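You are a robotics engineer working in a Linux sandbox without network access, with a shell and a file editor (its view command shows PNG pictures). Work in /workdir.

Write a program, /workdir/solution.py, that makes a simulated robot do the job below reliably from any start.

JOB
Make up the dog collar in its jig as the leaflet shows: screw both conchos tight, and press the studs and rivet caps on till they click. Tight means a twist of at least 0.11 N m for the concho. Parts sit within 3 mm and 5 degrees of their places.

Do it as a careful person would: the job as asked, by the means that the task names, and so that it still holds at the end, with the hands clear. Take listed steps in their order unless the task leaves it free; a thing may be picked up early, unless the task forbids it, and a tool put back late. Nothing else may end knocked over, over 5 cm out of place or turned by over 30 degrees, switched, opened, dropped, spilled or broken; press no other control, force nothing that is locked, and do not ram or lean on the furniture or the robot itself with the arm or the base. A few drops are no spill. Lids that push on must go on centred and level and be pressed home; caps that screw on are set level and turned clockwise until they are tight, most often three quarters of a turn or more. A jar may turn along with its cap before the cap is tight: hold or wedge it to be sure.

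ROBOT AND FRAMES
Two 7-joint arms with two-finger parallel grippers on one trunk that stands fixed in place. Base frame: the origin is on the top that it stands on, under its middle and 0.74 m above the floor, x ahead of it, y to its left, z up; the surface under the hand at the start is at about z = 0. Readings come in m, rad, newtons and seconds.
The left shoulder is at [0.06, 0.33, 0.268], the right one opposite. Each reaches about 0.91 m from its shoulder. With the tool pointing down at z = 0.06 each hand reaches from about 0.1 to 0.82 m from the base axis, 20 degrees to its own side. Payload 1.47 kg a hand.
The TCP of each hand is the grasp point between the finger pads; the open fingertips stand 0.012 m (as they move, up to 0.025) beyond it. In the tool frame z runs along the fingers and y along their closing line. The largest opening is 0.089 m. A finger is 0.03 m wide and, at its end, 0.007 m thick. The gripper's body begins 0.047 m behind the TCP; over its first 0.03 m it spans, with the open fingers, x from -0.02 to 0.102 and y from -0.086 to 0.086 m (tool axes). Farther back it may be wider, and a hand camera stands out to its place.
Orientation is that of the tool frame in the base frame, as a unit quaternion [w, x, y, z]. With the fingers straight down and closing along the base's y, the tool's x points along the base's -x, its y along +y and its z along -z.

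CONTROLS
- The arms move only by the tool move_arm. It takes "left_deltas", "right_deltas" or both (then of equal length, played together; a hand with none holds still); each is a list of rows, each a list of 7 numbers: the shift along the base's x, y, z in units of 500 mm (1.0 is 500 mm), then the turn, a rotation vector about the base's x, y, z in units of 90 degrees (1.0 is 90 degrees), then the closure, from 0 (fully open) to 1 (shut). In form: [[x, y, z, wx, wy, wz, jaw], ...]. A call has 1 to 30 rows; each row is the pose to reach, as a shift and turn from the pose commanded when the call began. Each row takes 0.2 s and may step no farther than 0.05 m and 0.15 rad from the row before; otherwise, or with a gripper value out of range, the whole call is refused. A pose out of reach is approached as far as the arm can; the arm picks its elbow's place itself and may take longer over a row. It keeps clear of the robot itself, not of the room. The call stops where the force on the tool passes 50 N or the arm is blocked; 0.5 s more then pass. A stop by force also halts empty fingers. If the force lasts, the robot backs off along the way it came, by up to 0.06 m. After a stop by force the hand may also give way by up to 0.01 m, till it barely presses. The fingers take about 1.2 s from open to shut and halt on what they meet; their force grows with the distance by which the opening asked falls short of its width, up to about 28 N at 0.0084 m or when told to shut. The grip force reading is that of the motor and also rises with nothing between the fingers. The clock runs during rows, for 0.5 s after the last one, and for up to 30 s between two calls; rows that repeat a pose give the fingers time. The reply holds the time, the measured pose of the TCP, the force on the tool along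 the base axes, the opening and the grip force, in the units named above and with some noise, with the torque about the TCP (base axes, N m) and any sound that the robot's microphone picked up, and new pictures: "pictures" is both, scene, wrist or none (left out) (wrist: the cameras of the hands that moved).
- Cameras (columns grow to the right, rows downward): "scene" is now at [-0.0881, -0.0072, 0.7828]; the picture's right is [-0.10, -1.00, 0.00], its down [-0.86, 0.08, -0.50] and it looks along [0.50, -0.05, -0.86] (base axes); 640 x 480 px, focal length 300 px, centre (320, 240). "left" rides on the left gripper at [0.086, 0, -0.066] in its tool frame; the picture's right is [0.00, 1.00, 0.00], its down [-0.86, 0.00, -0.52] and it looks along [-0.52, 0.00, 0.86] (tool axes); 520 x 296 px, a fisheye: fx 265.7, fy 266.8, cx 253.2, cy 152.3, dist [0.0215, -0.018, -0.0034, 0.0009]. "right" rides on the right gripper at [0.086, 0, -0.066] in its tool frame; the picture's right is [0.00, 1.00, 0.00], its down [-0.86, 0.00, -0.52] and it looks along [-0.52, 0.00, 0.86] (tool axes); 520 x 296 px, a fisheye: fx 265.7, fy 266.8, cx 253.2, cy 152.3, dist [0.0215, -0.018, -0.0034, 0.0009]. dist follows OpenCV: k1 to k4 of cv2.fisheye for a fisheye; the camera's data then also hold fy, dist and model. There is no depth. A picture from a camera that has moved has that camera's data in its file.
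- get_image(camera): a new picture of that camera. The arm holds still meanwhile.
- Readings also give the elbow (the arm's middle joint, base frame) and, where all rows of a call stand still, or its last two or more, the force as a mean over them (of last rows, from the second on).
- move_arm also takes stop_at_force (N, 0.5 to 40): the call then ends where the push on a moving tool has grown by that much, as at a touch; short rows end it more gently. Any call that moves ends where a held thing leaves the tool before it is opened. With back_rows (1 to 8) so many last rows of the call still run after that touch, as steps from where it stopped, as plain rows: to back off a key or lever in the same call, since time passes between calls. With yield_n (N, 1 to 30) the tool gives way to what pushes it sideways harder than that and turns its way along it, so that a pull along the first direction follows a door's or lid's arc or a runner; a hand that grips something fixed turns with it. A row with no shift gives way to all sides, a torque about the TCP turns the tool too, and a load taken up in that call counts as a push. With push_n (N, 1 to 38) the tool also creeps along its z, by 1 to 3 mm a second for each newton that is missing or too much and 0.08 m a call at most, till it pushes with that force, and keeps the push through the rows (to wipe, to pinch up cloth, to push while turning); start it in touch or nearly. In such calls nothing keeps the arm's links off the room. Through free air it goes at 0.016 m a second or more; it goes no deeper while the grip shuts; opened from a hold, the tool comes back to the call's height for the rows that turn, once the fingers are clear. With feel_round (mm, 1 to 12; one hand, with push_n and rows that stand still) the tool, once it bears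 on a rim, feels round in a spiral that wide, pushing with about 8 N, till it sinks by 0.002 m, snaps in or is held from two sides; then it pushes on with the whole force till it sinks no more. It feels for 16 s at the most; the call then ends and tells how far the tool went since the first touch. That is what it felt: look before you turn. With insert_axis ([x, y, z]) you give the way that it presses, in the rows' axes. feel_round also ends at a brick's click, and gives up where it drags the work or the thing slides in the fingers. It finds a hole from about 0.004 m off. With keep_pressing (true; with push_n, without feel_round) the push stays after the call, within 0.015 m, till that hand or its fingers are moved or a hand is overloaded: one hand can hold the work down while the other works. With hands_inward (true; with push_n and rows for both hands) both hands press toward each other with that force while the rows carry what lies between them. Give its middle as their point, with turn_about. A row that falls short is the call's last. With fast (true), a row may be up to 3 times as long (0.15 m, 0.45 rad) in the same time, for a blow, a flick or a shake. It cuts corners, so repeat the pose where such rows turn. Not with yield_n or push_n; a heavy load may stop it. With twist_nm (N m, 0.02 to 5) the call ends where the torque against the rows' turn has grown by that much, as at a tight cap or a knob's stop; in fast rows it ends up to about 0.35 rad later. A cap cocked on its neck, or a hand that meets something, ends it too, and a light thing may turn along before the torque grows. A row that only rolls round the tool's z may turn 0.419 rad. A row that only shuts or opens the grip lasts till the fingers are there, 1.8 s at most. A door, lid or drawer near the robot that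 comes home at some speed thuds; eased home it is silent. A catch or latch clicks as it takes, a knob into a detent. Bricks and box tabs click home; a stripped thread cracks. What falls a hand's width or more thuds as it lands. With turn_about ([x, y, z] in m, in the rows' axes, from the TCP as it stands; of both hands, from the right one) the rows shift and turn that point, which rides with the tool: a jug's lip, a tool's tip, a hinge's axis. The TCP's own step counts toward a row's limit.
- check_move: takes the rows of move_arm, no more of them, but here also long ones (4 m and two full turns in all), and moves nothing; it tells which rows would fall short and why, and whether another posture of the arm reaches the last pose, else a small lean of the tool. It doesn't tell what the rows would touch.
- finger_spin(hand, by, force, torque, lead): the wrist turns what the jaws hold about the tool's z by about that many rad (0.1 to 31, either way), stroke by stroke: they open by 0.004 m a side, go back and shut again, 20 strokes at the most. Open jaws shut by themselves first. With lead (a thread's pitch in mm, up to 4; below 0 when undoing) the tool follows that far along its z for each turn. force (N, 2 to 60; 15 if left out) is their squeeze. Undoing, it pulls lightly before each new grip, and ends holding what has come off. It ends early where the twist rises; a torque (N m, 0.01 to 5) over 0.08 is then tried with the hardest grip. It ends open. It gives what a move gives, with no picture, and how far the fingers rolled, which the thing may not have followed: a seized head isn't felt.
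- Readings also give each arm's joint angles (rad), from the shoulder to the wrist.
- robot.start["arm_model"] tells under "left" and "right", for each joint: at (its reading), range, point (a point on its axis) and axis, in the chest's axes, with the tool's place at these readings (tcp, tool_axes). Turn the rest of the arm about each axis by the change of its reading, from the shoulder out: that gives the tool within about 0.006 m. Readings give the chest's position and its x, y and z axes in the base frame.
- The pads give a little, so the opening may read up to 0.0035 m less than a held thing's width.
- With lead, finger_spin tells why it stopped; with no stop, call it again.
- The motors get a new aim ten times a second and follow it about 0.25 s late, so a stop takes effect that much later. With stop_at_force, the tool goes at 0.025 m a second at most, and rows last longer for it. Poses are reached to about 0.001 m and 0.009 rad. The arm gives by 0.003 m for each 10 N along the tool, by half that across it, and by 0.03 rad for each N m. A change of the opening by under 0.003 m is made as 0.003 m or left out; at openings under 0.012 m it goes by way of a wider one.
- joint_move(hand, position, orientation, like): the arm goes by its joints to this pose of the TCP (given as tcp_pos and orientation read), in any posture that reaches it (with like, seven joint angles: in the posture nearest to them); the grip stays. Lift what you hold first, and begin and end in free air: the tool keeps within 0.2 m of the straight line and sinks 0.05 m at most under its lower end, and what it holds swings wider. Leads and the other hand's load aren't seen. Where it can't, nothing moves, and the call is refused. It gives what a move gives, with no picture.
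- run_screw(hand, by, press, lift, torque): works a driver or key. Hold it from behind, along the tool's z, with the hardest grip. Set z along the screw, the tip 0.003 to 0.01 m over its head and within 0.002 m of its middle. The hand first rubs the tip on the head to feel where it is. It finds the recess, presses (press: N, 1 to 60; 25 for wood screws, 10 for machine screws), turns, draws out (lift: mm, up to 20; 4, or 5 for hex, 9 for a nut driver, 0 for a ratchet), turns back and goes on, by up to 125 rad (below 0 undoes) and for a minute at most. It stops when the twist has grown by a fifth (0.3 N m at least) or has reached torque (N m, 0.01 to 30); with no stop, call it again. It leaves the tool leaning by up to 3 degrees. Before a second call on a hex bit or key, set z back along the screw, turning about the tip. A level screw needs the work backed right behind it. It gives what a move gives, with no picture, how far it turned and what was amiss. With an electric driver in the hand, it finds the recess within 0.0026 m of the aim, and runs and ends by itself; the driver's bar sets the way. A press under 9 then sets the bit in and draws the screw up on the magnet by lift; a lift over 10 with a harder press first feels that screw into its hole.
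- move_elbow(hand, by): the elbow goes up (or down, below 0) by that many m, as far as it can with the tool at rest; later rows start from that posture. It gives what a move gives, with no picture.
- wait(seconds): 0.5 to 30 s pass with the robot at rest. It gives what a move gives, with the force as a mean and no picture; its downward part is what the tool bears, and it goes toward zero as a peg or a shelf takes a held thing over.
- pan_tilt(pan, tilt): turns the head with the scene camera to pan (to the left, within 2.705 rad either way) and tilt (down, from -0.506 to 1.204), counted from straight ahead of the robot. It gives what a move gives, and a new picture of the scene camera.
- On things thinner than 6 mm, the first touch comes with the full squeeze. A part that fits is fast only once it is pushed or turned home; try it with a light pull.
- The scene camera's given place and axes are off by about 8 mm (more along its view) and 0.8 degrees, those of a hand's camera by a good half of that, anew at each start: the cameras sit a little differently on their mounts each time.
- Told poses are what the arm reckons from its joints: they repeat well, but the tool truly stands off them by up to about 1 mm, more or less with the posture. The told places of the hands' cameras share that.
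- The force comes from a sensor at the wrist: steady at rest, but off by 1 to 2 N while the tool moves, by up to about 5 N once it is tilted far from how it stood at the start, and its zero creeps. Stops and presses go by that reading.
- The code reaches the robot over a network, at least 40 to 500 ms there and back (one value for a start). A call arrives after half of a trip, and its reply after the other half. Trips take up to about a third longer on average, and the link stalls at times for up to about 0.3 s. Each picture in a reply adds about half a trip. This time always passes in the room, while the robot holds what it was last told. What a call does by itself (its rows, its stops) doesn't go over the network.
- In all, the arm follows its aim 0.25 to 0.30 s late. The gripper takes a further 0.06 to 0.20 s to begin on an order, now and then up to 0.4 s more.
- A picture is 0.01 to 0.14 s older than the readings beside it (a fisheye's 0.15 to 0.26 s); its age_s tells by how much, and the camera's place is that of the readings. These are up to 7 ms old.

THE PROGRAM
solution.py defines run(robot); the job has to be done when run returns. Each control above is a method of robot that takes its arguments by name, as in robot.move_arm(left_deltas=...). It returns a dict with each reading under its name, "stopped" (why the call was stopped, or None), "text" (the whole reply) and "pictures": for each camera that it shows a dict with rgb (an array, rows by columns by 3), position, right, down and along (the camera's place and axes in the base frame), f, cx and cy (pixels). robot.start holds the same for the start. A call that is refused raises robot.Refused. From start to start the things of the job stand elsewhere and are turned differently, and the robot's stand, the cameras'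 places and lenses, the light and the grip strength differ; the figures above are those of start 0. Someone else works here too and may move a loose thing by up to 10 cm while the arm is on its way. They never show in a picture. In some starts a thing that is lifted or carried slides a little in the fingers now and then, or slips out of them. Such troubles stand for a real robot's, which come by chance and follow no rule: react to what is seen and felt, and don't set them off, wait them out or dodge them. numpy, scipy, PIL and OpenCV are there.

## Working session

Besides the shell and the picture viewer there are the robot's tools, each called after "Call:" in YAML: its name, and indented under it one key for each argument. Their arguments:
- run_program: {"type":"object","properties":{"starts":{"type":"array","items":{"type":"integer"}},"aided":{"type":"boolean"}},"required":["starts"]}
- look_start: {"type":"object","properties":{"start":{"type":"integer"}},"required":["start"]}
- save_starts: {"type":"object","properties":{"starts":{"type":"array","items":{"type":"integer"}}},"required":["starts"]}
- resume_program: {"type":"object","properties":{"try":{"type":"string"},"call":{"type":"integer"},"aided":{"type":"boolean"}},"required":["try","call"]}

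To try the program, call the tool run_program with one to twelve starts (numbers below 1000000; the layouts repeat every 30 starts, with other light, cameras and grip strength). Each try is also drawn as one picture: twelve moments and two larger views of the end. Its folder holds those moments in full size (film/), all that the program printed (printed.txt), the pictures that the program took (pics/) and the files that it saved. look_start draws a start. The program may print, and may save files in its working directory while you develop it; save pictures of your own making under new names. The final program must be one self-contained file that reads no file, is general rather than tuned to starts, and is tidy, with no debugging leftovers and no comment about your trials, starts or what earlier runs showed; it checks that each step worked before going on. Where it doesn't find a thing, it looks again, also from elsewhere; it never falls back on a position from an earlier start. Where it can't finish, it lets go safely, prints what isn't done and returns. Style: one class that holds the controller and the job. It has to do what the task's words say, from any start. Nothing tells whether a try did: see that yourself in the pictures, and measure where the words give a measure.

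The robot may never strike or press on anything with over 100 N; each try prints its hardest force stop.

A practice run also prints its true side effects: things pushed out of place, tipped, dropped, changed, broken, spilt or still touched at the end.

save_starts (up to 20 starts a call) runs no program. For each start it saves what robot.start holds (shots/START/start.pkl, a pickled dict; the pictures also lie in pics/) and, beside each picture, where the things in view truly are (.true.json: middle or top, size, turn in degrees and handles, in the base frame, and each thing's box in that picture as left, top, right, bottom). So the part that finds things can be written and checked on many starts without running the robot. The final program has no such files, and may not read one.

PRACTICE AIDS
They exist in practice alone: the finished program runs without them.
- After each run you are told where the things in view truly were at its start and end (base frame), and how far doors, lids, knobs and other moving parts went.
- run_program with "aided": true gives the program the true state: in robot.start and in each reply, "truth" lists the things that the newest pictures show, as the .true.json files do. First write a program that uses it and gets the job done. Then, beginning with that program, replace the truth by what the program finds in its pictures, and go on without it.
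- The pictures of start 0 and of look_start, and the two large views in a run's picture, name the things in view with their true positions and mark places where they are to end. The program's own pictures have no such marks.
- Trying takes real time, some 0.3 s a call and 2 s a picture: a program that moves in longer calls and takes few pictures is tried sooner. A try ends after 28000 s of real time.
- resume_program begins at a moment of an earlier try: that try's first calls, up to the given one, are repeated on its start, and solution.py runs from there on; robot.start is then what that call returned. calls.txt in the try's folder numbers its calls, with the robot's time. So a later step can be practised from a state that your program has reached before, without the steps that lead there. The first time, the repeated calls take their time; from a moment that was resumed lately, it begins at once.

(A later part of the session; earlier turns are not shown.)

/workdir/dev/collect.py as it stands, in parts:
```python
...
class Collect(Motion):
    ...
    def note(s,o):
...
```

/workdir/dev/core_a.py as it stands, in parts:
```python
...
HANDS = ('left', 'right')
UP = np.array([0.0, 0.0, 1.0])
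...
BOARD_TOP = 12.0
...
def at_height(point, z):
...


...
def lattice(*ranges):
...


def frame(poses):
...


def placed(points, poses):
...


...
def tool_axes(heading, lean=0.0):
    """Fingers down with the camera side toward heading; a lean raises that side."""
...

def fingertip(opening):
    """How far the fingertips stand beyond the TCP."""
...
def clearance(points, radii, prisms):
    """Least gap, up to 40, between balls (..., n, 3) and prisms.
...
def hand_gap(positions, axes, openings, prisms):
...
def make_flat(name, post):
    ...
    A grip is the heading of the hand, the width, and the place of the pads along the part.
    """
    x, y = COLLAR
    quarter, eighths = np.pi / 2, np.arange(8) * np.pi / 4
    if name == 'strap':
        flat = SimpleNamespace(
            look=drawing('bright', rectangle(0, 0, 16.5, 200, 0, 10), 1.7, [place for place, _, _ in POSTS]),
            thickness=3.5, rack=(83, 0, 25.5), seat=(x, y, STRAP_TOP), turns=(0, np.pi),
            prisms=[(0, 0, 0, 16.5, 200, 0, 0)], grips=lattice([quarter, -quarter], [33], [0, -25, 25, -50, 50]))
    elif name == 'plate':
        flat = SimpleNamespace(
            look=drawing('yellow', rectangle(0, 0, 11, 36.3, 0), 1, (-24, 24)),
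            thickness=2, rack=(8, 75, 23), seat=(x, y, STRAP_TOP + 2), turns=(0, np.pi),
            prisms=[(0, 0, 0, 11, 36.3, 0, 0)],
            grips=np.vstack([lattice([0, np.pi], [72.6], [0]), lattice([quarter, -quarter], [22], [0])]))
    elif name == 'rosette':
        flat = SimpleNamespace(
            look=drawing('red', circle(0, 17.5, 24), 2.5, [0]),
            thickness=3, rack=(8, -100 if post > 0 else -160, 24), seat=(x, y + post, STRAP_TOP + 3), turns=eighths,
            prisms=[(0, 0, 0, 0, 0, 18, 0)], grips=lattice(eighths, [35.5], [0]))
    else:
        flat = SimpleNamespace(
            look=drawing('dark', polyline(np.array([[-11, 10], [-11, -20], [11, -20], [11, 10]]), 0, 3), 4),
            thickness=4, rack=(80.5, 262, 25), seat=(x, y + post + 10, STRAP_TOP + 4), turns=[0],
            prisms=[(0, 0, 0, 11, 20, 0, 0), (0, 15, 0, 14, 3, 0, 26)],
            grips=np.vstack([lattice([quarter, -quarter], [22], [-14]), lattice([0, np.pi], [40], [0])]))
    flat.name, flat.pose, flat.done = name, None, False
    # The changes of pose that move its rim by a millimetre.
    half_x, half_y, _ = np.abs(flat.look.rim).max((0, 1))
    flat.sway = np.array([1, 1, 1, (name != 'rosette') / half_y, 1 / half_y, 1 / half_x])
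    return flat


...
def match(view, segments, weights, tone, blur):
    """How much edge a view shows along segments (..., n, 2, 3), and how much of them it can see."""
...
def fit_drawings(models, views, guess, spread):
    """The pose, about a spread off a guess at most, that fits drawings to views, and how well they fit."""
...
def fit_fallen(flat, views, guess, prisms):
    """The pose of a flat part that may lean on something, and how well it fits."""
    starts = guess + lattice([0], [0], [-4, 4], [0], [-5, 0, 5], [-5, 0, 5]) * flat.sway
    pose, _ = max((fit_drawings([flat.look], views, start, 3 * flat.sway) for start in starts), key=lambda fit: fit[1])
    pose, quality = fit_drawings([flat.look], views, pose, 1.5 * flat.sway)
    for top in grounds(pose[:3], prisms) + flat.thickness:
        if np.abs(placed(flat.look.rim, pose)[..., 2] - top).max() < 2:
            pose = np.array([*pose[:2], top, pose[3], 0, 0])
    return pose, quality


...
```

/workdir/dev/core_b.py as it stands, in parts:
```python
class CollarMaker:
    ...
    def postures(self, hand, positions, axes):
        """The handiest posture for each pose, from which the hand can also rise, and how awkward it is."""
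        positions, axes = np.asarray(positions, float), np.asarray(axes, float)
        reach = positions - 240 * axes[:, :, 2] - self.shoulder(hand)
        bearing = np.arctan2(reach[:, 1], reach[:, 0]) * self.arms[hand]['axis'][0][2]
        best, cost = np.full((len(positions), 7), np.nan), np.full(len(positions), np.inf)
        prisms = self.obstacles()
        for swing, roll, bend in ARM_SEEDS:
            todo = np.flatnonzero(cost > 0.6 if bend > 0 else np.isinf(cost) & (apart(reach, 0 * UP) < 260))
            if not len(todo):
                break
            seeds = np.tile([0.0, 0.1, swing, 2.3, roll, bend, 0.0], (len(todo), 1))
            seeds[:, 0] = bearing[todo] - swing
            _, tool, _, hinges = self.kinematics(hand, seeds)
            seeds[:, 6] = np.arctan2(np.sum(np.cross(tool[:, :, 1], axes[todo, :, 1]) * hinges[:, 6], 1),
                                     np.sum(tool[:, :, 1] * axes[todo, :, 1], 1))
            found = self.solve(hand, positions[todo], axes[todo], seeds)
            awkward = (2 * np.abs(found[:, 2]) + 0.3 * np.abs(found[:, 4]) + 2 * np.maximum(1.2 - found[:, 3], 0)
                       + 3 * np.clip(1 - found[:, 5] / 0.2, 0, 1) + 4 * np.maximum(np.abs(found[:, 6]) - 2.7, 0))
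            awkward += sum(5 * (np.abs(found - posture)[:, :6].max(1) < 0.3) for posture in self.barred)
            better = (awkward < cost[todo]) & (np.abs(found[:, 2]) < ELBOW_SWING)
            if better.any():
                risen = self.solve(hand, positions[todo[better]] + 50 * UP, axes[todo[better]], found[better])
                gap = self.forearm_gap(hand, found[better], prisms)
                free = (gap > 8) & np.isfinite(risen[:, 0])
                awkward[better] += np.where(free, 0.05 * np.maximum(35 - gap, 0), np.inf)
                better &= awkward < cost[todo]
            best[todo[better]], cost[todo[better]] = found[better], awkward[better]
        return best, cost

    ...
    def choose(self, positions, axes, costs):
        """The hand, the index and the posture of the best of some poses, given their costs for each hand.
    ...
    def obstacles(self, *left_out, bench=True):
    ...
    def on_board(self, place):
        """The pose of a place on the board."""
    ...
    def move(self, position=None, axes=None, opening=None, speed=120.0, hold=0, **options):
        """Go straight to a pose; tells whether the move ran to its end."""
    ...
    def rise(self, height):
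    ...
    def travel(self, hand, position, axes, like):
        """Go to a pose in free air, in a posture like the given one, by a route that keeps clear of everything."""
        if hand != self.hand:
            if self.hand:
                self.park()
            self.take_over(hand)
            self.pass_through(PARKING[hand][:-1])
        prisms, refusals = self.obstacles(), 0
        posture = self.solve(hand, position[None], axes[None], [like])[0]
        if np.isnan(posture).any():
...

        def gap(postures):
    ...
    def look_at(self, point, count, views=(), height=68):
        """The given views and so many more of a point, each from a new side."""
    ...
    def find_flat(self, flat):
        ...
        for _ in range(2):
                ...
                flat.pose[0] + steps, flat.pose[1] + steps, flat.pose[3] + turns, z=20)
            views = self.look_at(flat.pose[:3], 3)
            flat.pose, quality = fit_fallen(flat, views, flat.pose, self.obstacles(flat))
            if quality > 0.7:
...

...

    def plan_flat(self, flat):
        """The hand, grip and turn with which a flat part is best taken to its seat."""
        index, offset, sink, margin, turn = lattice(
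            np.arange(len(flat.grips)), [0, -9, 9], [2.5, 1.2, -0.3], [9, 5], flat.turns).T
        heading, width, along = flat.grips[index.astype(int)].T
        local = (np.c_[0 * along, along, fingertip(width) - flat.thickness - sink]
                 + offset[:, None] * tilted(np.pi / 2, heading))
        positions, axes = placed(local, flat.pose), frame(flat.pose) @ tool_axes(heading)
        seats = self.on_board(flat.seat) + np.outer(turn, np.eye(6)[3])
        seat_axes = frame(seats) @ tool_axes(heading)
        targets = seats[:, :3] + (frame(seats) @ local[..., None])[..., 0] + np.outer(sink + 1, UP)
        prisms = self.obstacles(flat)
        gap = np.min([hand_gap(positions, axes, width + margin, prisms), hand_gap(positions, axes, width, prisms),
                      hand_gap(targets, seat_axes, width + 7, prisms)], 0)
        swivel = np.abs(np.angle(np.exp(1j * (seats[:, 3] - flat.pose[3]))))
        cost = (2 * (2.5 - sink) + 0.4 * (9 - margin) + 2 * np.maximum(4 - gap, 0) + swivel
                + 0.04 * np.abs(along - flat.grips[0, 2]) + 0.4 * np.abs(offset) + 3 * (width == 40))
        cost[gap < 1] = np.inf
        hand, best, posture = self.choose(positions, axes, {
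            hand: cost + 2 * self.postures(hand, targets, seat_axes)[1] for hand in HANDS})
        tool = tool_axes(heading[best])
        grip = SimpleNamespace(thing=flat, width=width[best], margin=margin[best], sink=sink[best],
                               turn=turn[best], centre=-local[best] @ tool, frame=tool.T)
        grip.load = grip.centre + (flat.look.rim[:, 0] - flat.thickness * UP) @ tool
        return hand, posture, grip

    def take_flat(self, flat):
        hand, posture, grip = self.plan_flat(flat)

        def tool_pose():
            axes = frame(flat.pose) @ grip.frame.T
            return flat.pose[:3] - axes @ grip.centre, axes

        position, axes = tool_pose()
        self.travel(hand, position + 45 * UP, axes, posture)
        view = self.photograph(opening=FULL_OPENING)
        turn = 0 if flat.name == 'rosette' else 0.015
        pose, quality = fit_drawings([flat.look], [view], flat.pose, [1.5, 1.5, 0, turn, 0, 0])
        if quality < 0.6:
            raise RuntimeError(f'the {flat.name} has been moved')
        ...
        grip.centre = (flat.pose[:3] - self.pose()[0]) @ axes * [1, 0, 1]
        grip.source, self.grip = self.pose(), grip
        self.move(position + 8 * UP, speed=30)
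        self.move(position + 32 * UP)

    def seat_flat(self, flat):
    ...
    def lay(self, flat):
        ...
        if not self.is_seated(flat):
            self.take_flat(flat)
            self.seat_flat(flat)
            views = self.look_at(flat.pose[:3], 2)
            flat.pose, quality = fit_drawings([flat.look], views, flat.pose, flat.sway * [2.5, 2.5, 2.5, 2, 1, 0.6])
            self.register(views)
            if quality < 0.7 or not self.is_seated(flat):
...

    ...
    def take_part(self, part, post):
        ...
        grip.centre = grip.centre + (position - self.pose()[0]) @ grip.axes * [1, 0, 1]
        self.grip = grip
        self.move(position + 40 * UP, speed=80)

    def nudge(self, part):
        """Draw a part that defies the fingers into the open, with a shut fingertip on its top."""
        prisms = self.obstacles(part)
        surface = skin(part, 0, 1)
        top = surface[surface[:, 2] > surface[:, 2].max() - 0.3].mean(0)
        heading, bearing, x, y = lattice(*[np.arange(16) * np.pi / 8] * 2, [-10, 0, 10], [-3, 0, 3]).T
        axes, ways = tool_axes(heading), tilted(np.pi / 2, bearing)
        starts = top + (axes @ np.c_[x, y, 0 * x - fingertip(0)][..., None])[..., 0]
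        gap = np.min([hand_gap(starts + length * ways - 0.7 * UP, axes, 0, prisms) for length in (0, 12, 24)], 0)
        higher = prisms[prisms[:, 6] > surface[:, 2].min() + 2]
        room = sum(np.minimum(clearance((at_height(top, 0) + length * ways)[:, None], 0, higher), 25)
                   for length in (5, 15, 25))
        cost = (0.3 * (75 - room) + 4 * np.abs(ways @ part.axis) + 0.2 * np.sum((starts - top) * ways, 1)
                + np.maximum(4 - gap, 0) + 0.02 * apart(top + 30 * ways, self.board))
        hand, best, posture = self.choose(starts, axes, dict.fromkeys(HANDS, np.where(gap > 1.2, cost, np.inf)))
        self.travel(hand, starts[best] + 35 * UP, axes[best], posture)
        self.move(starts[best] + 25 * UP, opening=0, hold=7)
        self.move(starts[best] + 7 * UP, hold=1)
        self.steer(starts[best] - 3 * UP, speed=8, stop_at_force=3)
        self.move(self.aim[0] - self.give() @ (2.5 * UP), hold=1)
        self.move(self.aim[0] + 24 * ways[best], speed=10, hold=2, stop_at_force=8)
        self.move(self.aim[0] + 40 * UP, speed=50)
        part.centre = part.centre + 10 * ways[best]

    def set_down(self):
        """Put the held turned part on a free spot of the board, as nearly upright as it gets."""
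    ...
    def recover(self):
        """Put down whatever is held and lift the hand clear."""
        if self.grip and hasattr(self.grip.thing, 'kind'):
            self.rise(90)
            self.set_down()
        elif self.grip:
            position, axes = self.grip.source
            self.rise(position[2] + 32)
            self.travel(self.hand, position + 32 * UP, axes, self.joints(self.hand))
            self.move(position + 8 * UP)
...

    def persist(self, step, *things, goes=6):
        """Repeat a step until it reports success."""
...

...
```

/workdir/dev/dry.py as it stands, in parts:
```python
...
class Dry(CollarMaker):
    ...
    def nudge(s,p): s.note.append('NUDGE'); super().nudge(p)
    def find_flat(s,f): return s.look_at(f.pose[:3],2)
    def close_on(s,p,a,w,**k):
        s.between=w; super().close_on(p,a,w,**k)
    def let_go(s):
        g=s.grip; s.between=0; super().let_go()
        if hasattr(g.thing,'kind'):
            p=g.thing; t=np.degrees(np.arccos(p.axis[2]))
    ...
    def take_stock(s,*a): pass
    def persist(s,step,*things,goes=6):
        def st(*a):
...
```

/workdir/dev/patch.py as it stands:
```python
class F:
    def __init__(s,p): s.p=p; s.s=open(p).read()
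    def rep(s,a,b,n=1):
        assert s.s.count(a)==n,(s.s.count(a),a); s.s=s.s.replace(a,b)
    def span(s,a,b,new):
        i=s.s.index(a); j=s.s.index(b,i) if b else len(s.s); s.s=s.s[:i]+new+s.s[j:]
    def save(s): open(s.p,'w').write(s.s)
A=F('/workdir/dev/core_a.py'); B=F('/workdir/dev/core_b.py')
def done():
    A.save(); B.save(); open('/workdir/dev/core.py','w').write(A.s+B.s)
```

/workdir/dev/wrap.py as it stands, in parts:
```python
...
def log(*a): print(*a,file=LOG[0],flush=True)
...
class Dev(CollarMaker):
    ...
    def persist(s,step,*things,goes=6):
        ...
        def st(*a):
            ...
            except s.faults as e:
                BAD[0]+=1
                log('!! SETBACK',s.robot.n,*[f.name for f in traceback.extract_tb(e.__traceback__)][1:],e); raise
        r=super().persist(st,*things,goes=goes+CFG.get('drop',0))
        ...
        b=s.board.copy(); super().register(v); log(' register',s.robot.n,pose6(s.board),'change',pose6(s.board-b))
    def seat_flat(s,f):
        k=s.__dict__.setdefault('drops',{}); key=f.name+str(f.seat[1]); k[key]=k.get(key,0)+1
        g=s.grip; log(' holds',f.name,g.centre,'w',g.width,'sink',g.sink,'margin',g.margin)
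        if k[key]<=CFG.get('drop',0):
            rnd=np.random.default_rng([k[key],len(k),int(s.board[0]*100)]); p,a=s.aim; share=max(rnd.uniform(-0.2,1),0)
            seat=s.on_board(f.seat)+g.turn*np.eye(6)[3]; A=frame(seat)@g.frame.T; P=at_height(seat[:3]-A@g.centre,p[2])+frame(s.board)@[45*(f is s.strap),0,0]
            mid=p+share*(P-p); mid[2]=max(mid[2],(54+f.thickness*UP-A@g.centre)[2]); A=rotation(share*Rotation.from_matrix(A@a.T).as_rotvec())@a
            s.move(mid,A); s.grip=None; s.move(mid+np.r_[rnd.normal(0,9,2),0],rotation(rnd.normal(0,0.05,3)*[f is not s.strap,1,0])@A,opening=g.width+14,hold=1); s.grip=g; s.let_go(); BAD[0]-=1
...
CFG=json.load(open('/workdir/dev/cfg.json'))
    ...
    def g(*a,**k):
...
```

```bash
cd /workdir; cat > /tmp/p.py <<'E'
from patch import *
A.rep("prisms=[(0, 0, 0, 16.5, 200, 0, 0)], grips=lattice([quarter, -quarter], [33], np.arange(-100, 101, 25)))",
      "prisms=[(0, 0, 0, 16.5, 200, 0, 0)],\n            grips=lattice([quarter, -quarter], [33], [0, -25, 25, -50, 50, -80, 80]))")
A.rep("[22], [-14, -23])","[22], [-14])")
B.rep("""        heading, width, along = flat.grips[index.astype(int)].T
""","""        heading, span, along = flat.grips[index.astype(int)].T
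""")
B.rep("""        width = width * np.sqrt(1 - skew ** 2) + flat.thickness * skew
        pads = np.c_[offset, aside, fingertip(width) - sink - skew * width / 2]
""","""        width = span * np.sqrt(1 - skew ** 2) + flat.thickness * skew
        pads = np.c_[offset, aside, fingertip(width) - sink - skew * span / 2]
""")
B.rep("flat.balance","flat.grips[0, 2]")
B.rep("""[:min(160, np.sum(gap > 0.2))]
        if not len(likely):
            return None
""","""[:min(400, np.sum(gap > 0.2))]
""")
B.rep("""                               centre=centres[best], frame=frames[best], direct=seat_gap[best] >= 1)""",
"""                               heading=heading[best], centre=centres[best], frame=frames[best],
                               direct=seat_gap[best] >= 1)""")
B.rep("""        turn = 0 if flat.name == 'rosette' else 0.015
        pose, quality = fit_drawings([flat.look], [view], flat.pose, [1.5, 1.5, 0, turn, 0, 0])
""","""        pose, quality = fit_drawings([flat.look], [view], flat.pose, flat.sway * [1.5, 1.5, 0, 1, 0, 0])
""")
B.rep("""        grip.source, self.grip = self.pose(), grip
        self.move(position + 8 * UP, speed=30)
        self.move(position + 32 * UP)
""","""        self.grip = grip
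        self.move(position + 8 * UP, speed=30)
        self.move(position + max(48 - flat.pose[2], 20) * UP)

    def rest_flat(self):
        \"\"\"Put the held flat part down to lie level: the strap on its rests, any other on a free spot.\"\"\"
        grip, flat, prisms = self.grip, self.grip.thing, self.obstacles()
        if flat is self.strap:
            places = lattice([flat.rack[0]], [0, -20, 20], [flat.rack[2] - flat.thickness], flat.turns)
        else:
            places = lattice(np.arange(20, 81, 10), np.arange(-200, 201, 20), [BOARD_TOP], np.arange(4) * np.pi / 2)
        poses = np.c_[placed(places[:, :3], self.board), places[:, 3] + self.board[3], np.zeros((len(places), 2))]
        axes = tool_axes(poses[:, 3] + grip.heading)
        positions = poses[:, :3] - axes @ at_height(grip.centre, fingertip(grip.width))
        higher = prisms[prisms[:, 6] > poses[0, 2] + 1]
        room = np.minimum(clearance(placed(flat.look.rim[:, 0], poses), 0, higher),
                          hand_gap(positions, axes, grip.width + 12, higher))
        swivel = Rotation.from_matrix(axes @ self.aim[1].T).magnitude()
        cost = np.where(room > 0, 0.3 * np.maximum(20 - room, 0) + swivel + 0.01 * np.abs(places[:, 1]), np.inf)
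        hand, best, posture = self.choose(positions, axes, {self.hand: cost})
        self.travel(hand, positions[best] + 36 * UP, axes[best], posture)
        self.move(positions[best] + 16 * UP, speed=50, stop_at_force=5)
        self.move(positions[best] + 0.5 * UP, speed=10, stop_at_force=4)
        grip.margin = 8
        self.let_go()
        self.move(positions[best] + 50 * UP)
""")
B.rep("""            self.take_flat(flat)
            self.seat_flat(flat)
""","""            self.take_flat(flat)
            if not self.grip.direct:
                raise RuntimeError(f'the {flat.name} needs another grip')
            self.seat_flat(flat)
""")
B.span("        if self.grip and hasattr(self.grip.thing, 'kind'):","        if self.hand:\n            self.rise(85)","""        if self.grip and hasattr(self.grip.thing, 'kind'):
            self.rise(90)
            self.set_down()
        elif self.grip:
            self.rise(70)
            self.rest_flat()
""")
B.rep("def persist(self, step, *things, goes=6):","def persist(self, step, *things, goes=10):")
done()
s=open('wrap.py').read()
s=s.replace("if k[key]<=CFG.get('drop',0):","if k[key]<=CFG.get('drop',0) and (f is not s.strap or k[key]<=CFG.get('strap',0)):").replace("def persist(s,step,*things,goes=6)","def persist(s,step,*things,goes=10)").replace("mid[2]=max(mid[2],(54+f.thickness*UP-A@g.centre)[2])","mid[2]=max(mid[2],(45+f.thickness*UP-A@g.centre)[2])")
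s=s.replace("""        g=s.grip; log(' holds',f.name,g.centre,'w',g.width,'sink',g.sink,'margin',g.margin)
""","        g=s.grip\n").replace("    def seat_flat(s,f):","""    def take_flat(s,f):
        super().take_flat(f); g=s.grip; log(' holds',f.name,g.centre,f'w {g.width:.0f} sink',g.sink,'margin',g.margin,'direct',g.direct,np.round(g.frame[:,2],2).tolist())
    def seat_flat(s,f):""")
s=s.replace("                BAD[0]+=1\n","                BAD[0]+='another grip' not in str(e)\n                if 'no hand' in str(e) and CFG.get('drop'):\n                    s.stuck=getattr(s,'stuck',0)+1\n                    if s.stuck%2==0: log('!! DEV SKIP'); return True\n")
open('wrap.py','w').write(s)
s=open('dry.py').read().replace("def find_flat(s,f): return s.look_at(f.pose[:3],2)","def find_flat(s,f): return s.look_at(f.pose[:3],2)\n    def take_flat(s,f): super().take_flat(f); g=s.grip; s.note.append(f'{s.hand[0]}{f.name[:3]}{g.width:.0f}/{g.centre[0]:.0f}/{g.sink}')")
open('dry.py','w').write(s)
E
dev/py /tmp/p.py; (dev/py dry.py 0 7 19 > /tmp/d1.txt 2>&1 &  dev/py dry.py 0 0 4 > /tmp/d2.txt 2>&1; wait); cat /tmp/d1.txt /tmp/d2.txt | cut -c1-360;  echo '{"bad":20,"time":3000,"drop":4,"strap":0,"only":["strap","plate","rosette","tab"]}' > dev/cfg.json
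```

```text
== 7 The collar is made up.
  calls 582 pics 130 sim 961s cpu 80s rca0>0[375.  95.] rco0>0[ 375. -113.] rst90>90 rst90>22 rst90>22 rst90>27 rst0>0[ 375. -113.] rst90>22 rst90>90 rst90>22 []
== 19 The collar is made up.
  calls 490 pics 114 sim 799s cpu 58s rst90>17 rst90>22 rst90>22 lst90>22 lst119>91 lst90>22 []
== 0 The collar is made up.
  calls 568 pics 126 sim 932s cpu 78s rco38>25 rst90>26 rst90>22 rst119>89 rst90>22 rst90>22 rst90>22 lst90>90 lst90>22 []
== 4 The collar is made up.
  calls 524 pics 122 sim 847s cpu 64s rco37>17 rst118>92 rst90>22 rst90>90 rst90>22 rst90>90 rst90>22 rst90>22 []Traceback (most recent call last):
  File "/tmp/p.py", line 2, in <module>
    A.rep("prisms=[(0, 0, 0, 16.5, 200, 0, 0)], grips=lattice([quarter, -quarter], [33], np.arange(-100, 101, 25)))",
    ~~~~~^^^^^^^^^^^^^^^^^^^^^^^^^^^^^^^^^^^^^^^^^^^^^^^^^^^^^^^^^^^^^^^^^^^^^^^^^^^^^^^^^^^^^^^^^^^^^^^^^^^^^^^^^^^^
          "prisms=[(0, 0, 0, 16.5, 200, 0, 0)],\n            grips=lattice([quarter, -quarter], [33], [0, -25, 25, -50, 50, -80, 80]))")
          ^^^^^^^^^^^^^^^^^^^^^^^^^^^^^^^^^^^^^^^^^^^^^^^^^^^^^^^^^^^^^^^^^^^^^^^^^^^^^^^^^^^^^^^^^^^^^^^^^^^^^^^^^^^^^^^^^^^^^^^^^^^^^^
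  File "/workdir/dev/patch.py", line 4, in rep
    assert s.s.count(a)==n,(s.s.count(a),a); s.s=s.s.replace(a,b)
           ^^^^^^^^^^^^^^^
AssertionError: (0, 'prisms=[(0, 0, 0, 16.5, 200, 0, 0)], grips=lattice([quarter, -quarter], [33], np.arange(-100, 101, 25)))')
```

```bash
cd /workdir; cp /tmp/p.py /tmp/p2.py; cat > /tmp/p1.py <<'E'
from patch import *
A.rep("grips=lattice([quarter, -quarter], [33], [0, -25, 25, -50, 50]))","grips=lattice([quarter, -quarter], [33], np.arange(-100, 101, 25)))")
A.rep("grips=np.vstack([lattice([0, np.pi], [72.6], [0]), lattice([quarter, -quarter], [22], [0])]))",
      "grips=np.vstack([lattice([0, np.pi], [72.6], [0]), lattice([quarter, -quarter], [22], [0, -24, 24])]))")
A.rep("grips=np.vstack([lattice([quarter, -quarter], [22], [-14]), lattice([0, np.pi], [40], [0])]))",
      "grips=np.vstack([lattice([quarter, -quarter], [22], [-14, -23]), lattice([0, np.pi], [40], [0])]))")
A.rep("""    pose, quality = fit_drawings([flat.look], views, pose, 1.5 * flat.sway)
""","""    slides = pose + np.outer(np.arange(-70, 71), np.r_[frame(pose)[:, 1], 0, 0, 0])
    scores = sum(match(view, placed(flat.look.segments, slides), 1.0, flat.look.tone, 1.0)[0] for view in views)
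    pose, quality = fit_drawings([flat.look], views, slides[np.argmax(scores)], 2 * flat.sway)
""")
B.rep("""            views = self.look_at(flat.pose[:3], 3)
            flat.pose, quality = fit_fallen""","""            views += self.look_at(flat.pose[:3], 3)
            flat.pose, quality = fit_fallen""")
B.rep("3 * np.clip(1 - found[:, 5] / 0.2, 0, 1)","7 * np.clip(1 - found[:, 5] / 0.2, 0, 1)")
B.span("    def plan_flat(self, flat):","    def take_flat(self",'''    def plan_flat(self, flat):
        """The best grip on a flat part: one that takes it to its seat, or else one that frees it from a lean."""
        index, offset, aside, sink, margin, tilt, turn = lattice(
            np.arange(len(flat.grips)), [0, -9, 9], [0, -1.5, 1.5], [2.5, 1.2, -0.3], [9, 5], [1, 0], flat.turns).T
        heading, width, along = flat.grips[index.astype(int)].T
        axes = frame(flat.pose * np.c_[np.ones((len(tilt), 4)), tilt, tilt]) @ tool_axes(heading)
        frames = axes.swapaxes(1, 2) @ frame(flat.pose)
        skew = np.abs(frames[:, 1, 2])
        width = width * np.sqrt(1 - skew ** 2) + flat.thickness * skew
        pads = np.c_[offset, aside, fingertip(width) - sink - skew * width / 2]
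        centres = pads - (frames @ np.c_[0 * along, along, 0 * along - flat.thickness][..., None])[..., 0]
        positions = flat.pose[:3] - (axes @ centres[..., None])[..., 0]
        seats = self.on_board(flat.seat) + np.outer(turn, np.eye(6)[3])
        seat_axes = frame(seats) @ frames.swapaxes(1, 2)
        targets = seats[:, :3] - (seat_axes @ centres[..., None])[..., 0] + np.outer(np.maximum(sink, 0) + 1, UP)
        prisms = self.obstacles(flat)
        gap = np.minimum(hand_gap(positions, axes, width + margin, prisms), hand_gap(positions, axes, width, prisms))
        seat_gap = np.where(skew < 0.07, hand_gap(targets, seat_axes, width + 7, prisms), 0)
        swivel = np.abs(np.angle(np.exp(1j * (seats[:, 3] - flat.pose[3]))))
        cost = (2 * (2.5 - sink) + 0.4 * (9 - margin) + 2 * np.maximum(4 - gap, 0) + 2 * np.maximum(4 - seat_gap, 0)
                + swivel + 0.04 * np.abs(along - flat.balance) + 0.4 * np.abs(offset) + np.abs(aside) + 10 * skew
                + 0.2 * (1 - tilt) + 10 * (seat_gap < 1) + 20 * np.maximum(1 - gap, 0))
        likely = np.argsort(np.where(gap > 0.2, cost, np.inf))[:min(160, np.sum(gap > 0.2))]
        if not len(likely):
            return None
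        hand, best, posture = self.choose(positions[likely], axes[likely], {
            hand: cost[likely] + np.minimum(2 * self.postures(hand, targets[likely], seat_axes[likely])[1], 30)
            for hand in HANDS})
        best = likely[best]
        grip = SimpleNamespace(thing=flat, width=width[best], margin=margin[best], sink=sink[best], turn=turn[best],
                               centre=centres[best], frame=frames[best], direct=seat_gap[best] >= 1)
        grip.load = grip.centre + (flat.look.rim[:, 0] - flat.thickness * UP) @ grip.frame.T
        return hand, posture, grip

''')
done()
E
dev/py /tmp/p1.py && dev/py /tmp/p2.py && (dev/py dry.py 0 7 > /tmp/d1.txt 2>&1 &  dev/py dry.py 0 4 > /tmp/d2.txt 2>&1; wait); cat /tmp/d1.txt /tmp/d2.txt | cut -c1-360; cat dev/cfg.json
```

```text
== 7 The collar is made up.
  calls 586 pics 130 sim 955s cpu 82s rstr33/-0/2.5 rpla73/0/2.5 rca0>0[375.  95.] lros36/-0/2.5 lros36/0/2.5 rco0>0[ 375. -113.] ltab22/-14/2.5 rst90>90 rst90>22 rst90>22 rst90>27 rst0>0[ 375. -113.] rst90>22 rst90>90 rst90>22 []
== 4 The collar is made up.
  calls 526 pics 122 sim 849s cpu 70s rstr33/0/2.5 rpla73/0/2.5 rros36/0/2.5 rros36/0/2.5 rco37>17 rtab22/14/2.5 rst118>92 rst90>22 rst90>90 rst90>22 rst90>90 rst90>22 rst90>22 []
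{"bad":20,"time":3000,"drop":4,"strap":0,"only":["strap","plate","rosette","tab"]}
```

Call:
run_program:
  starts: [120,124,127,139]
  aided: true

```text
start 120: the program ran to its end; ended at 1059 s after 523 calls; force stops 1, the hardest at 50 N; side effects: none; picture: runs/026_start120/film.png
truly, at the start (base frame, m): tan face strap middle [0.363, -0.055, 0.024], turned -90.0 degrees; brass collar plate middle [0.288, 0.02, 0.022], turned -90.0 degrees; red rosette middle [0.288, -0.155, 0.023], turned -90.0 degrees; red rosette middle [0.288, -0.215, 0.023], turned -90.0 degrees; lead ring tab middle [0.361, 0.207, 0.036], turned -90.0 degrees; rivet cap middle [0.412, -0.116, 0.006], turned 85.0 degrees; rivet cap middle [0.32, 0.012, 0.018], turned 167.0 degrees; concho middle [0.412, 0.069, 0.007], turned -167.0 degrees; concho middle [0.393, -0.396, 0.013], turned 108.0 degrees; cone stud middle [0.365, 0.292, 0.006], turned 19.0 degrees; cone stud middle [0.321, 0.04, 0.019], turned -9.0 degrees; cone stud middle [0.317, 0.109, 0.019], turned 178.0 degrees; cone stud middle [0.408, -0.35, 0.007], turned 123.0 degrees; cone stud middle [0.391, -0.294, 0.019], turned 97.0 degrees; cone stud middle [0.325, -0.267, 0.019], turned -73.0 degrees; collar leaflet middle [0.565, 0.056, 0.133], turned -89.0 degrees
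truly, at the end (base frame, m): tan face strap middle [0.209, -0.042, 0.018], turned -90.0 degrees; brass collar plate middle [0.267, -0.096, 0.013], turned -83.0 degrees; red rosette middle [0.288, -0.155, 0.023], turned -90.0 degrees; red rosette middle [0.288, -0.215, 0.023], turned -90.0 degrees; lead ring tab middle [0.361, 0.207, 0.036], turned -90.0 degrees; rivet cap middle [0.412, -0.116, 0.006], turned 85.0 degrees; rivet cap middle [0.32, 0.012, 0.018], turned 167.0 degrees; concho middle [0.412, 0.069, 0.007], turned -167.0 degrees; concho middle [0.393, -0.396, 0.013], turned 108.0 degrees; cone stud middle [0.365, 0.292, 0.006], turned 19.0 degrees; cone stud middle [0.321, 0.04, 0.019], turned -9.0 degrees; cone stud middle [0.317, 0.109, 0.019], turned 178.0 degrees; cone stud middle [0.391, -0.294, 0.019], turned 97.0 degrees; cone stud middle [0.325, -0.267, 0.019], turned -73.0 degrees; collar board middle [0.28, -0.055, 0.013], turned -90.0 degrees; collar strap middle [0.21, -0.051, 0.02], turned -90.0 degrees
Setback: DEV DROP.
Setback: DEV DROP.
Setback: DEV DROP.
Setback: DEV DROP.
Setback: the fingers did not close on the part as planned.
Setback: the fingers did not close on the part as planned.
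Setback: the fingers did not close on the part as planned.
Setback: the fingers did not close on the part as planned.
Setback: the fingers did not close on the part as planned.
Setback: the fingers did not close on the part as planned.
Setback: the fingers did not close on the part as planned.
Setback: the fingers did not close on the part as planned.
Setback: the fingers did not close on the part as planned.
Setback: the fingers did not close on the part as planned.
Setback: the fingers did not close on the part as planned.
Setback: the fingers did not close on the part as planned.
Setback: the fingers did not close on the part as planned.
Setback: the fingers did not close on the part as planned.
Setback: the fingers did not close on the part as planned.
Setback: the fingers did not close on the part as planned.
Setback: the fingers did not close on the part as planned.
Setback: the fingers did not close on the part as planned.
Setback: the fingers did not close on the part as planned.
Setback: the fingers did not close on the part as planned.
Setback: the fingers did not close on the part as planned.
DEV ABORT

start 124: the program ran to its end; ended at 1042 s after 461 calls; force stops 0; side effects: none; picture: runs/026_start124/film.png
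truly, at the start (base frame, m): tan face strap middle [0.413, -0.005, 0.024], turned -90.0 degrees; brass collar plate middle [0.338, 0.07, 0.022], turned -90.0 degrees; red rosette middle [0.338, -0.105, 0.023], turned -90.0 degrees; red rosette middle [0.338, -0.165, 0.023], turned -90.0 degrees; lead ring tab middle [0.411, 0.257, 0.036], turned -90.0 degrees; rivet cap middle [0.503, -0.107, 0.006], turned 18.0 degrees; rivet cap middle [0.366, 0.173, 0.018], turned -131.0 degrees; concho middle [0.36, -0.005, 0.019], turned -163.0 degrees; concho middle [0.459, -0.254, 0.013], turned 40.0 degrees; cone stud middle [0.265, 0.336, 0.006], turned 145.0 degrees; cone stud middle [0.458, 0.161, 0.007], turned 73.0 degrees; cone stud middle [0.499, 0.014, 0.007], turned -44.0 degrees; cone stud middle [0.466, -0.312, 0.009], turned -19.0 degrees; cone stud middle [0.41, -0.295, 0.019], turned -137.0 degrees; cone stud middle [0.4, -0.255, 0.021], turned 90.0 degrees; collar board middle [0.33, -0.005, 0.013], turned -90.0 degrees
truly, at the end (base frame, m): tan face strap middle [0.263, 0.031, 0.018], turned -90.0 degrees; brass collar plate middle [0.315, 0.13, 0.013], turned -90.0 degrees; red rosette middle [0.341, -0.082, 0.023], turned -90.0 degrees; red rosette middle [0.341, -0.142, 0.023], turned -90.0 degrees; lead ring tab middle [0.415, 0.278, 0.036], turned -90.0 degrees; rivet cap middle [0.503, -0.107, 0.006], turned 18.0 degrees; rivet cap middle [0.37, 0.194, 0.018], turned -132.0 degrees; concho middle [0.363, 0.017, 0.019], turned -164.0 degrees; cone stud middle [0.268, 0.361, 0.006], turned 150.0 degrees; cone stud middle [0.466, 0.159, 0.007], turned -17.0 degrees; cone stud middle [0.499, 0.014, 0.007], turned -44.0 degrees; collar strap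 middle [0.263, 0.022, 0.02], turned -90.0 degrees; collar board middle [0.334, 0.019, 0.013], turned -90.0 degrees; collar leaflet middle [0.627, 0.008, 0.133], turned -95.0 degrees; folded orange t-shirt middle [0.163, 0.766, 0.029], turned -89.0 degrees; folded orange t-shirt middle [0.18, 0.771, 0.009], turned -91.0 degrees
Setback: DEV DROP.
Setback: DEV DROP.
Setback: the fingers did not close on the part as planned.
Setback: the fingers did not close on the part as planned.
Setback: the fingers did not close on the part as planned.
Setback: the fingers did not close on the part as planned.
Setback: the fingers did not close on the part as planned.
Setback: the fingers did not close on the part as planned.
Setback: the fingers did not close on the part as planned.
Setback: the fingers did not close on the part as planned.
Setback: the fingers did not close on the part as planned.
Setback: the fingers did not close on the part as planned.
Setback: the fingers did not close on the part as planned.
Setback: the fingers did not close on the part as planned.
Setback: the fingers did not close on the part as planned.
Setback: the fingers did not close on the part as planned.
Setback: the fingers did not close on the part as planned.
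Setback: the fingers did not close on the part as planned.
Setback: no hand can get there.
Setback: the fingers did not close on the part as planned.
Setback: the fingers did not close on the part as planned.
Setback: the fingers did not close on the part as planned.
Setback: the fingers did not close on the part as planned.
DEV ABORT

start 127: the program ran to its end; ended at 899 s after 435 calls; force stops 5, the hardest at 57 N; side effects: none; picture: runs/026_start127/film.png
truly, at the start (base frame, m): tan face strap middle [0.363, -0.105, 0.024], turned -90.0 degrees; brass collar plate middle [0.288, -0.03, 0.022], turned -90.0 degrees; red rosette middle [0.288, -0.205, 0.023], turned -90.0 degrees; red rosette middle [0.288, -0.265, 0.023], turned -90.0 degrees; lead ring tab middle [0.361, 0.157, 0.036], turned -90.0 degrees; rivet cap middle [0.405, 0.152, 0.006], turned 18.0 degrees; rivet cap middle [0.46, -0.213, 0.006], turned 75.0 degrees; concho middle [0.423, 0.042, 0.007], turned -137.0 degrees; concho middle [0.351, -0.392, 0.019], turned 37.0 degrees; cone stud middle [0.277, 0.241, 0.007], turned 159.0 degrees; cone stud middle [0.437, -0.159, 0.007], turned 39.0 degrees; cone stud middle [0.429, -0.069, 0.007], turned 159.0 degrees; cone stud middle [0.248, -0.452, 0.007], turned -179.0 degrees; cone stud middle [0.337, -0.453, 0.009], turned -97.0 degrees; cone stud middle [0.38, -0.334, 0.019], turned -155.0 degrees; collar leaflet middle [0.586, -0.009, 0.133], turned -89.0 degrees
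truly, at the end (base frame, m): tan face strap middle [0.21, -0.092, 0.018], turned -90.0 degrees; brass collar plate middle [0.322, -0.112, 0.013], turned -92.0 degrees; red rosette middle [0.288, -0.205, 0.023], turned -90.0 degrees; red rosette middle [0.288, -0.265, 0.023], turned -90.0 degrees; lead ring tab middle [0.361, 0.157, 0.036], turned -90.0 degrees; rivet cap middle [0.405, 0.152, 0.006], turned 18.0 degrees; rivet cap middle [0.46, -0.213, 0.006], turned 75.0 degrees; concho middle [0.423, 0.042, 0.007], turned -137.0 degrees; concho middle [0.351, -0.392, 0.019], turned 37.0 degrees; cone stud middle [0.277, 0.241, 0.007], turned 159.0 degrees; cone stud middle [0.437, -0.159, 0.007], turned 39.0 degrees; cone stud middle [0.429, -0.069, 0.007], turned 159.0 degrees; cone stud middle [0.248, -0.452, 0.007], turned -179.0 degrees; cone stud middle [0.337, -0.453, 0.009], turned -97.0 degrees; collar board middle [0.28, -0.105, 0.013], turned -90.0 degrees; collar strap middle [0.21, -0.102, 0.02], turned -90.0 degrees
Setback: DEV DROP.
Setback: the plate has been moved.
Setback: the fingers did not close on the part as planned.
Setback: the fingers did not close on the part as planned.
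Setback: the fingers did not close on the part as planned.
Setback: the fingers did not close on the part as planned.
Setback: the fingers did not close on the part as planned.
Setback: the fingers did not close on the part as planned.
Setback: the fingers did not close on the part as planned.
Setback: the fingers did not close on the part as planned.
Setback: no hand can get there.
Setback: the fingers did not close on the part as planned.
Setback: the fingers did not close on the part as planned.
Setback: the fingers did not close on the part as planned.
Setback: the fingers did not close on the part as planned.
Setback: the fingers did not close on the part as planned.
Setback: the fingers did not close on the part as planned.
Setback: the fingers did not close on the part as planned.
Setback: the fingers did not close on the part as planned.
Setback: the fingers did not close on the part as planned.
Setback: the fingers did not close on the part as planned.
Setback: the fingers did not close on the part as planned.
DEV ABORT

start 139: the program ran to its end; ended at 1073 s after 449 calls; force stops 0; side effects: none; picture: runs/026_start139/film.png
truly, at the start (base frame, m): tan face strap middle [0.363, 0.045, 0.024], turned -90.0 degrees; brass collar plate middle [0.288, 0.12, 0.022], turned -90.0 degrees; red rosette middle [0.288, -0.055, 0.023], turned -90.0 degrees; red rosette middle [0.288, -0.115, 0.023], turned -90.0 degrees; lead ring tab middle [0.361, 0.307, 0.036], turned -90.0 degrees; rivet cap middle [0.428, 0.098, 0.006], turned 127.0 degrees; rivet cap middle [0.414, 0.134, 0.006], turned -1.0 degrees; concho middle [0.288, -0.001, 0.019], turned 90.0 degrees; concho middle [0.338, -0.185, 0.019], turned 7.0 degrees; cone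 stud middle [0.32, 0.312, 0.019], turned -73.0 degrees; cone stud middle [0.288, 0.29, 0.021], turned 90.0 degrees; cone stud middle [0.442, 0.222, 0.007], turned 96.0 degrees; cone stud middle [0.354, -0.296, 0.006], turned 100.0 degrees; cone stud middle [0.388, -0.229, 0.019], turned -14.0 degrees; cone stud middle [0.243, -0.275, 0.019], turned 58.0 degrees; collar leaflet middle [0.57, 0.047, 0.133], turned -89.0 degrees
truly, at the end (base frame, m): tan face strap middle [0.21, 0.057, 0.018], turned -90.0 degrees; brass collar plate middle [0.253, 0.078, 0.013], turned -88.0 degrees; red rosette middle [0.288, -0.055, 0.023], turned -90.0 degrees; red rosette middle [0.288, -0.115, 0.023], turned -90.0 degrees; lead ring tab middle [0.361, 0.307, 0.036], turned -90.0 degrees; rivet cap middle [0.428, 0.098, 0.006], turned 127.0 degrees; rivet cap middle [0.414, 0.134, 0.006], turned -1.0 degrees; concho middle [0.288, -0.001, 0.019], turned 90.0 degrees; concho middle [0.338, -0.185, 0.019], turned 7.0 degrees; cone stud middle [0.319, 0.312, 0.019], turned -162.0 degrees; cone stud middle [0.288, 0.29, 0.021], turned 90.0 degrees; cone stud middle [0.245, -0.276, 0.019], turned -32.0 degrees; collar strap middle [0.21, 0.048, 0.02], turned -90.0 degrees; collar board middle [0.28, 0.046, 0.013], turned -90.0 degrees; collar leaflet middle [0.57, 0.047, 0.133], turned -89.0 degrees; folded orange t-shirt middle [0.114, 0.816, 0.029], turned -89.0 degrees
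Setback: DEV DROP.
Setback: the fingers did not close on the part as planned.
Setback: the fingers did not close on the part as planned.
Setback: the fingers did not close on the part as planned.
Setback: the fingers did not close on the part as planned.
Setback: the fingers did not close on the part as planned.
Setback: the fingers did not close on the part as planned.
Setback: the fingers did not close on the part as planned.
Setback: the fingers did not close on the part as planned.
Setback: the fingers did not close on the part as planned.
Setback: the fingers did not close on the part as planned.
Setback: the fingers did not close on the part as planned.
Setback: the fingers did not close on the part as planned.
Setback: the fingers did not close on the part as planned.
Setback: the fingers did not close on the part as planned.
Setback: the fingers did not close on the part as planned.
Setback: no hand can get there.
Setback: the fingers did not close on the part as planned.
Setback: the fingers did not close on the part as planned.
Setback: the fingers did not close on the part as planned.
Setback: the fingers did not close on the part as planned.
Setback: the fingers did not close on the part as planned.
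DEV ABORT
```

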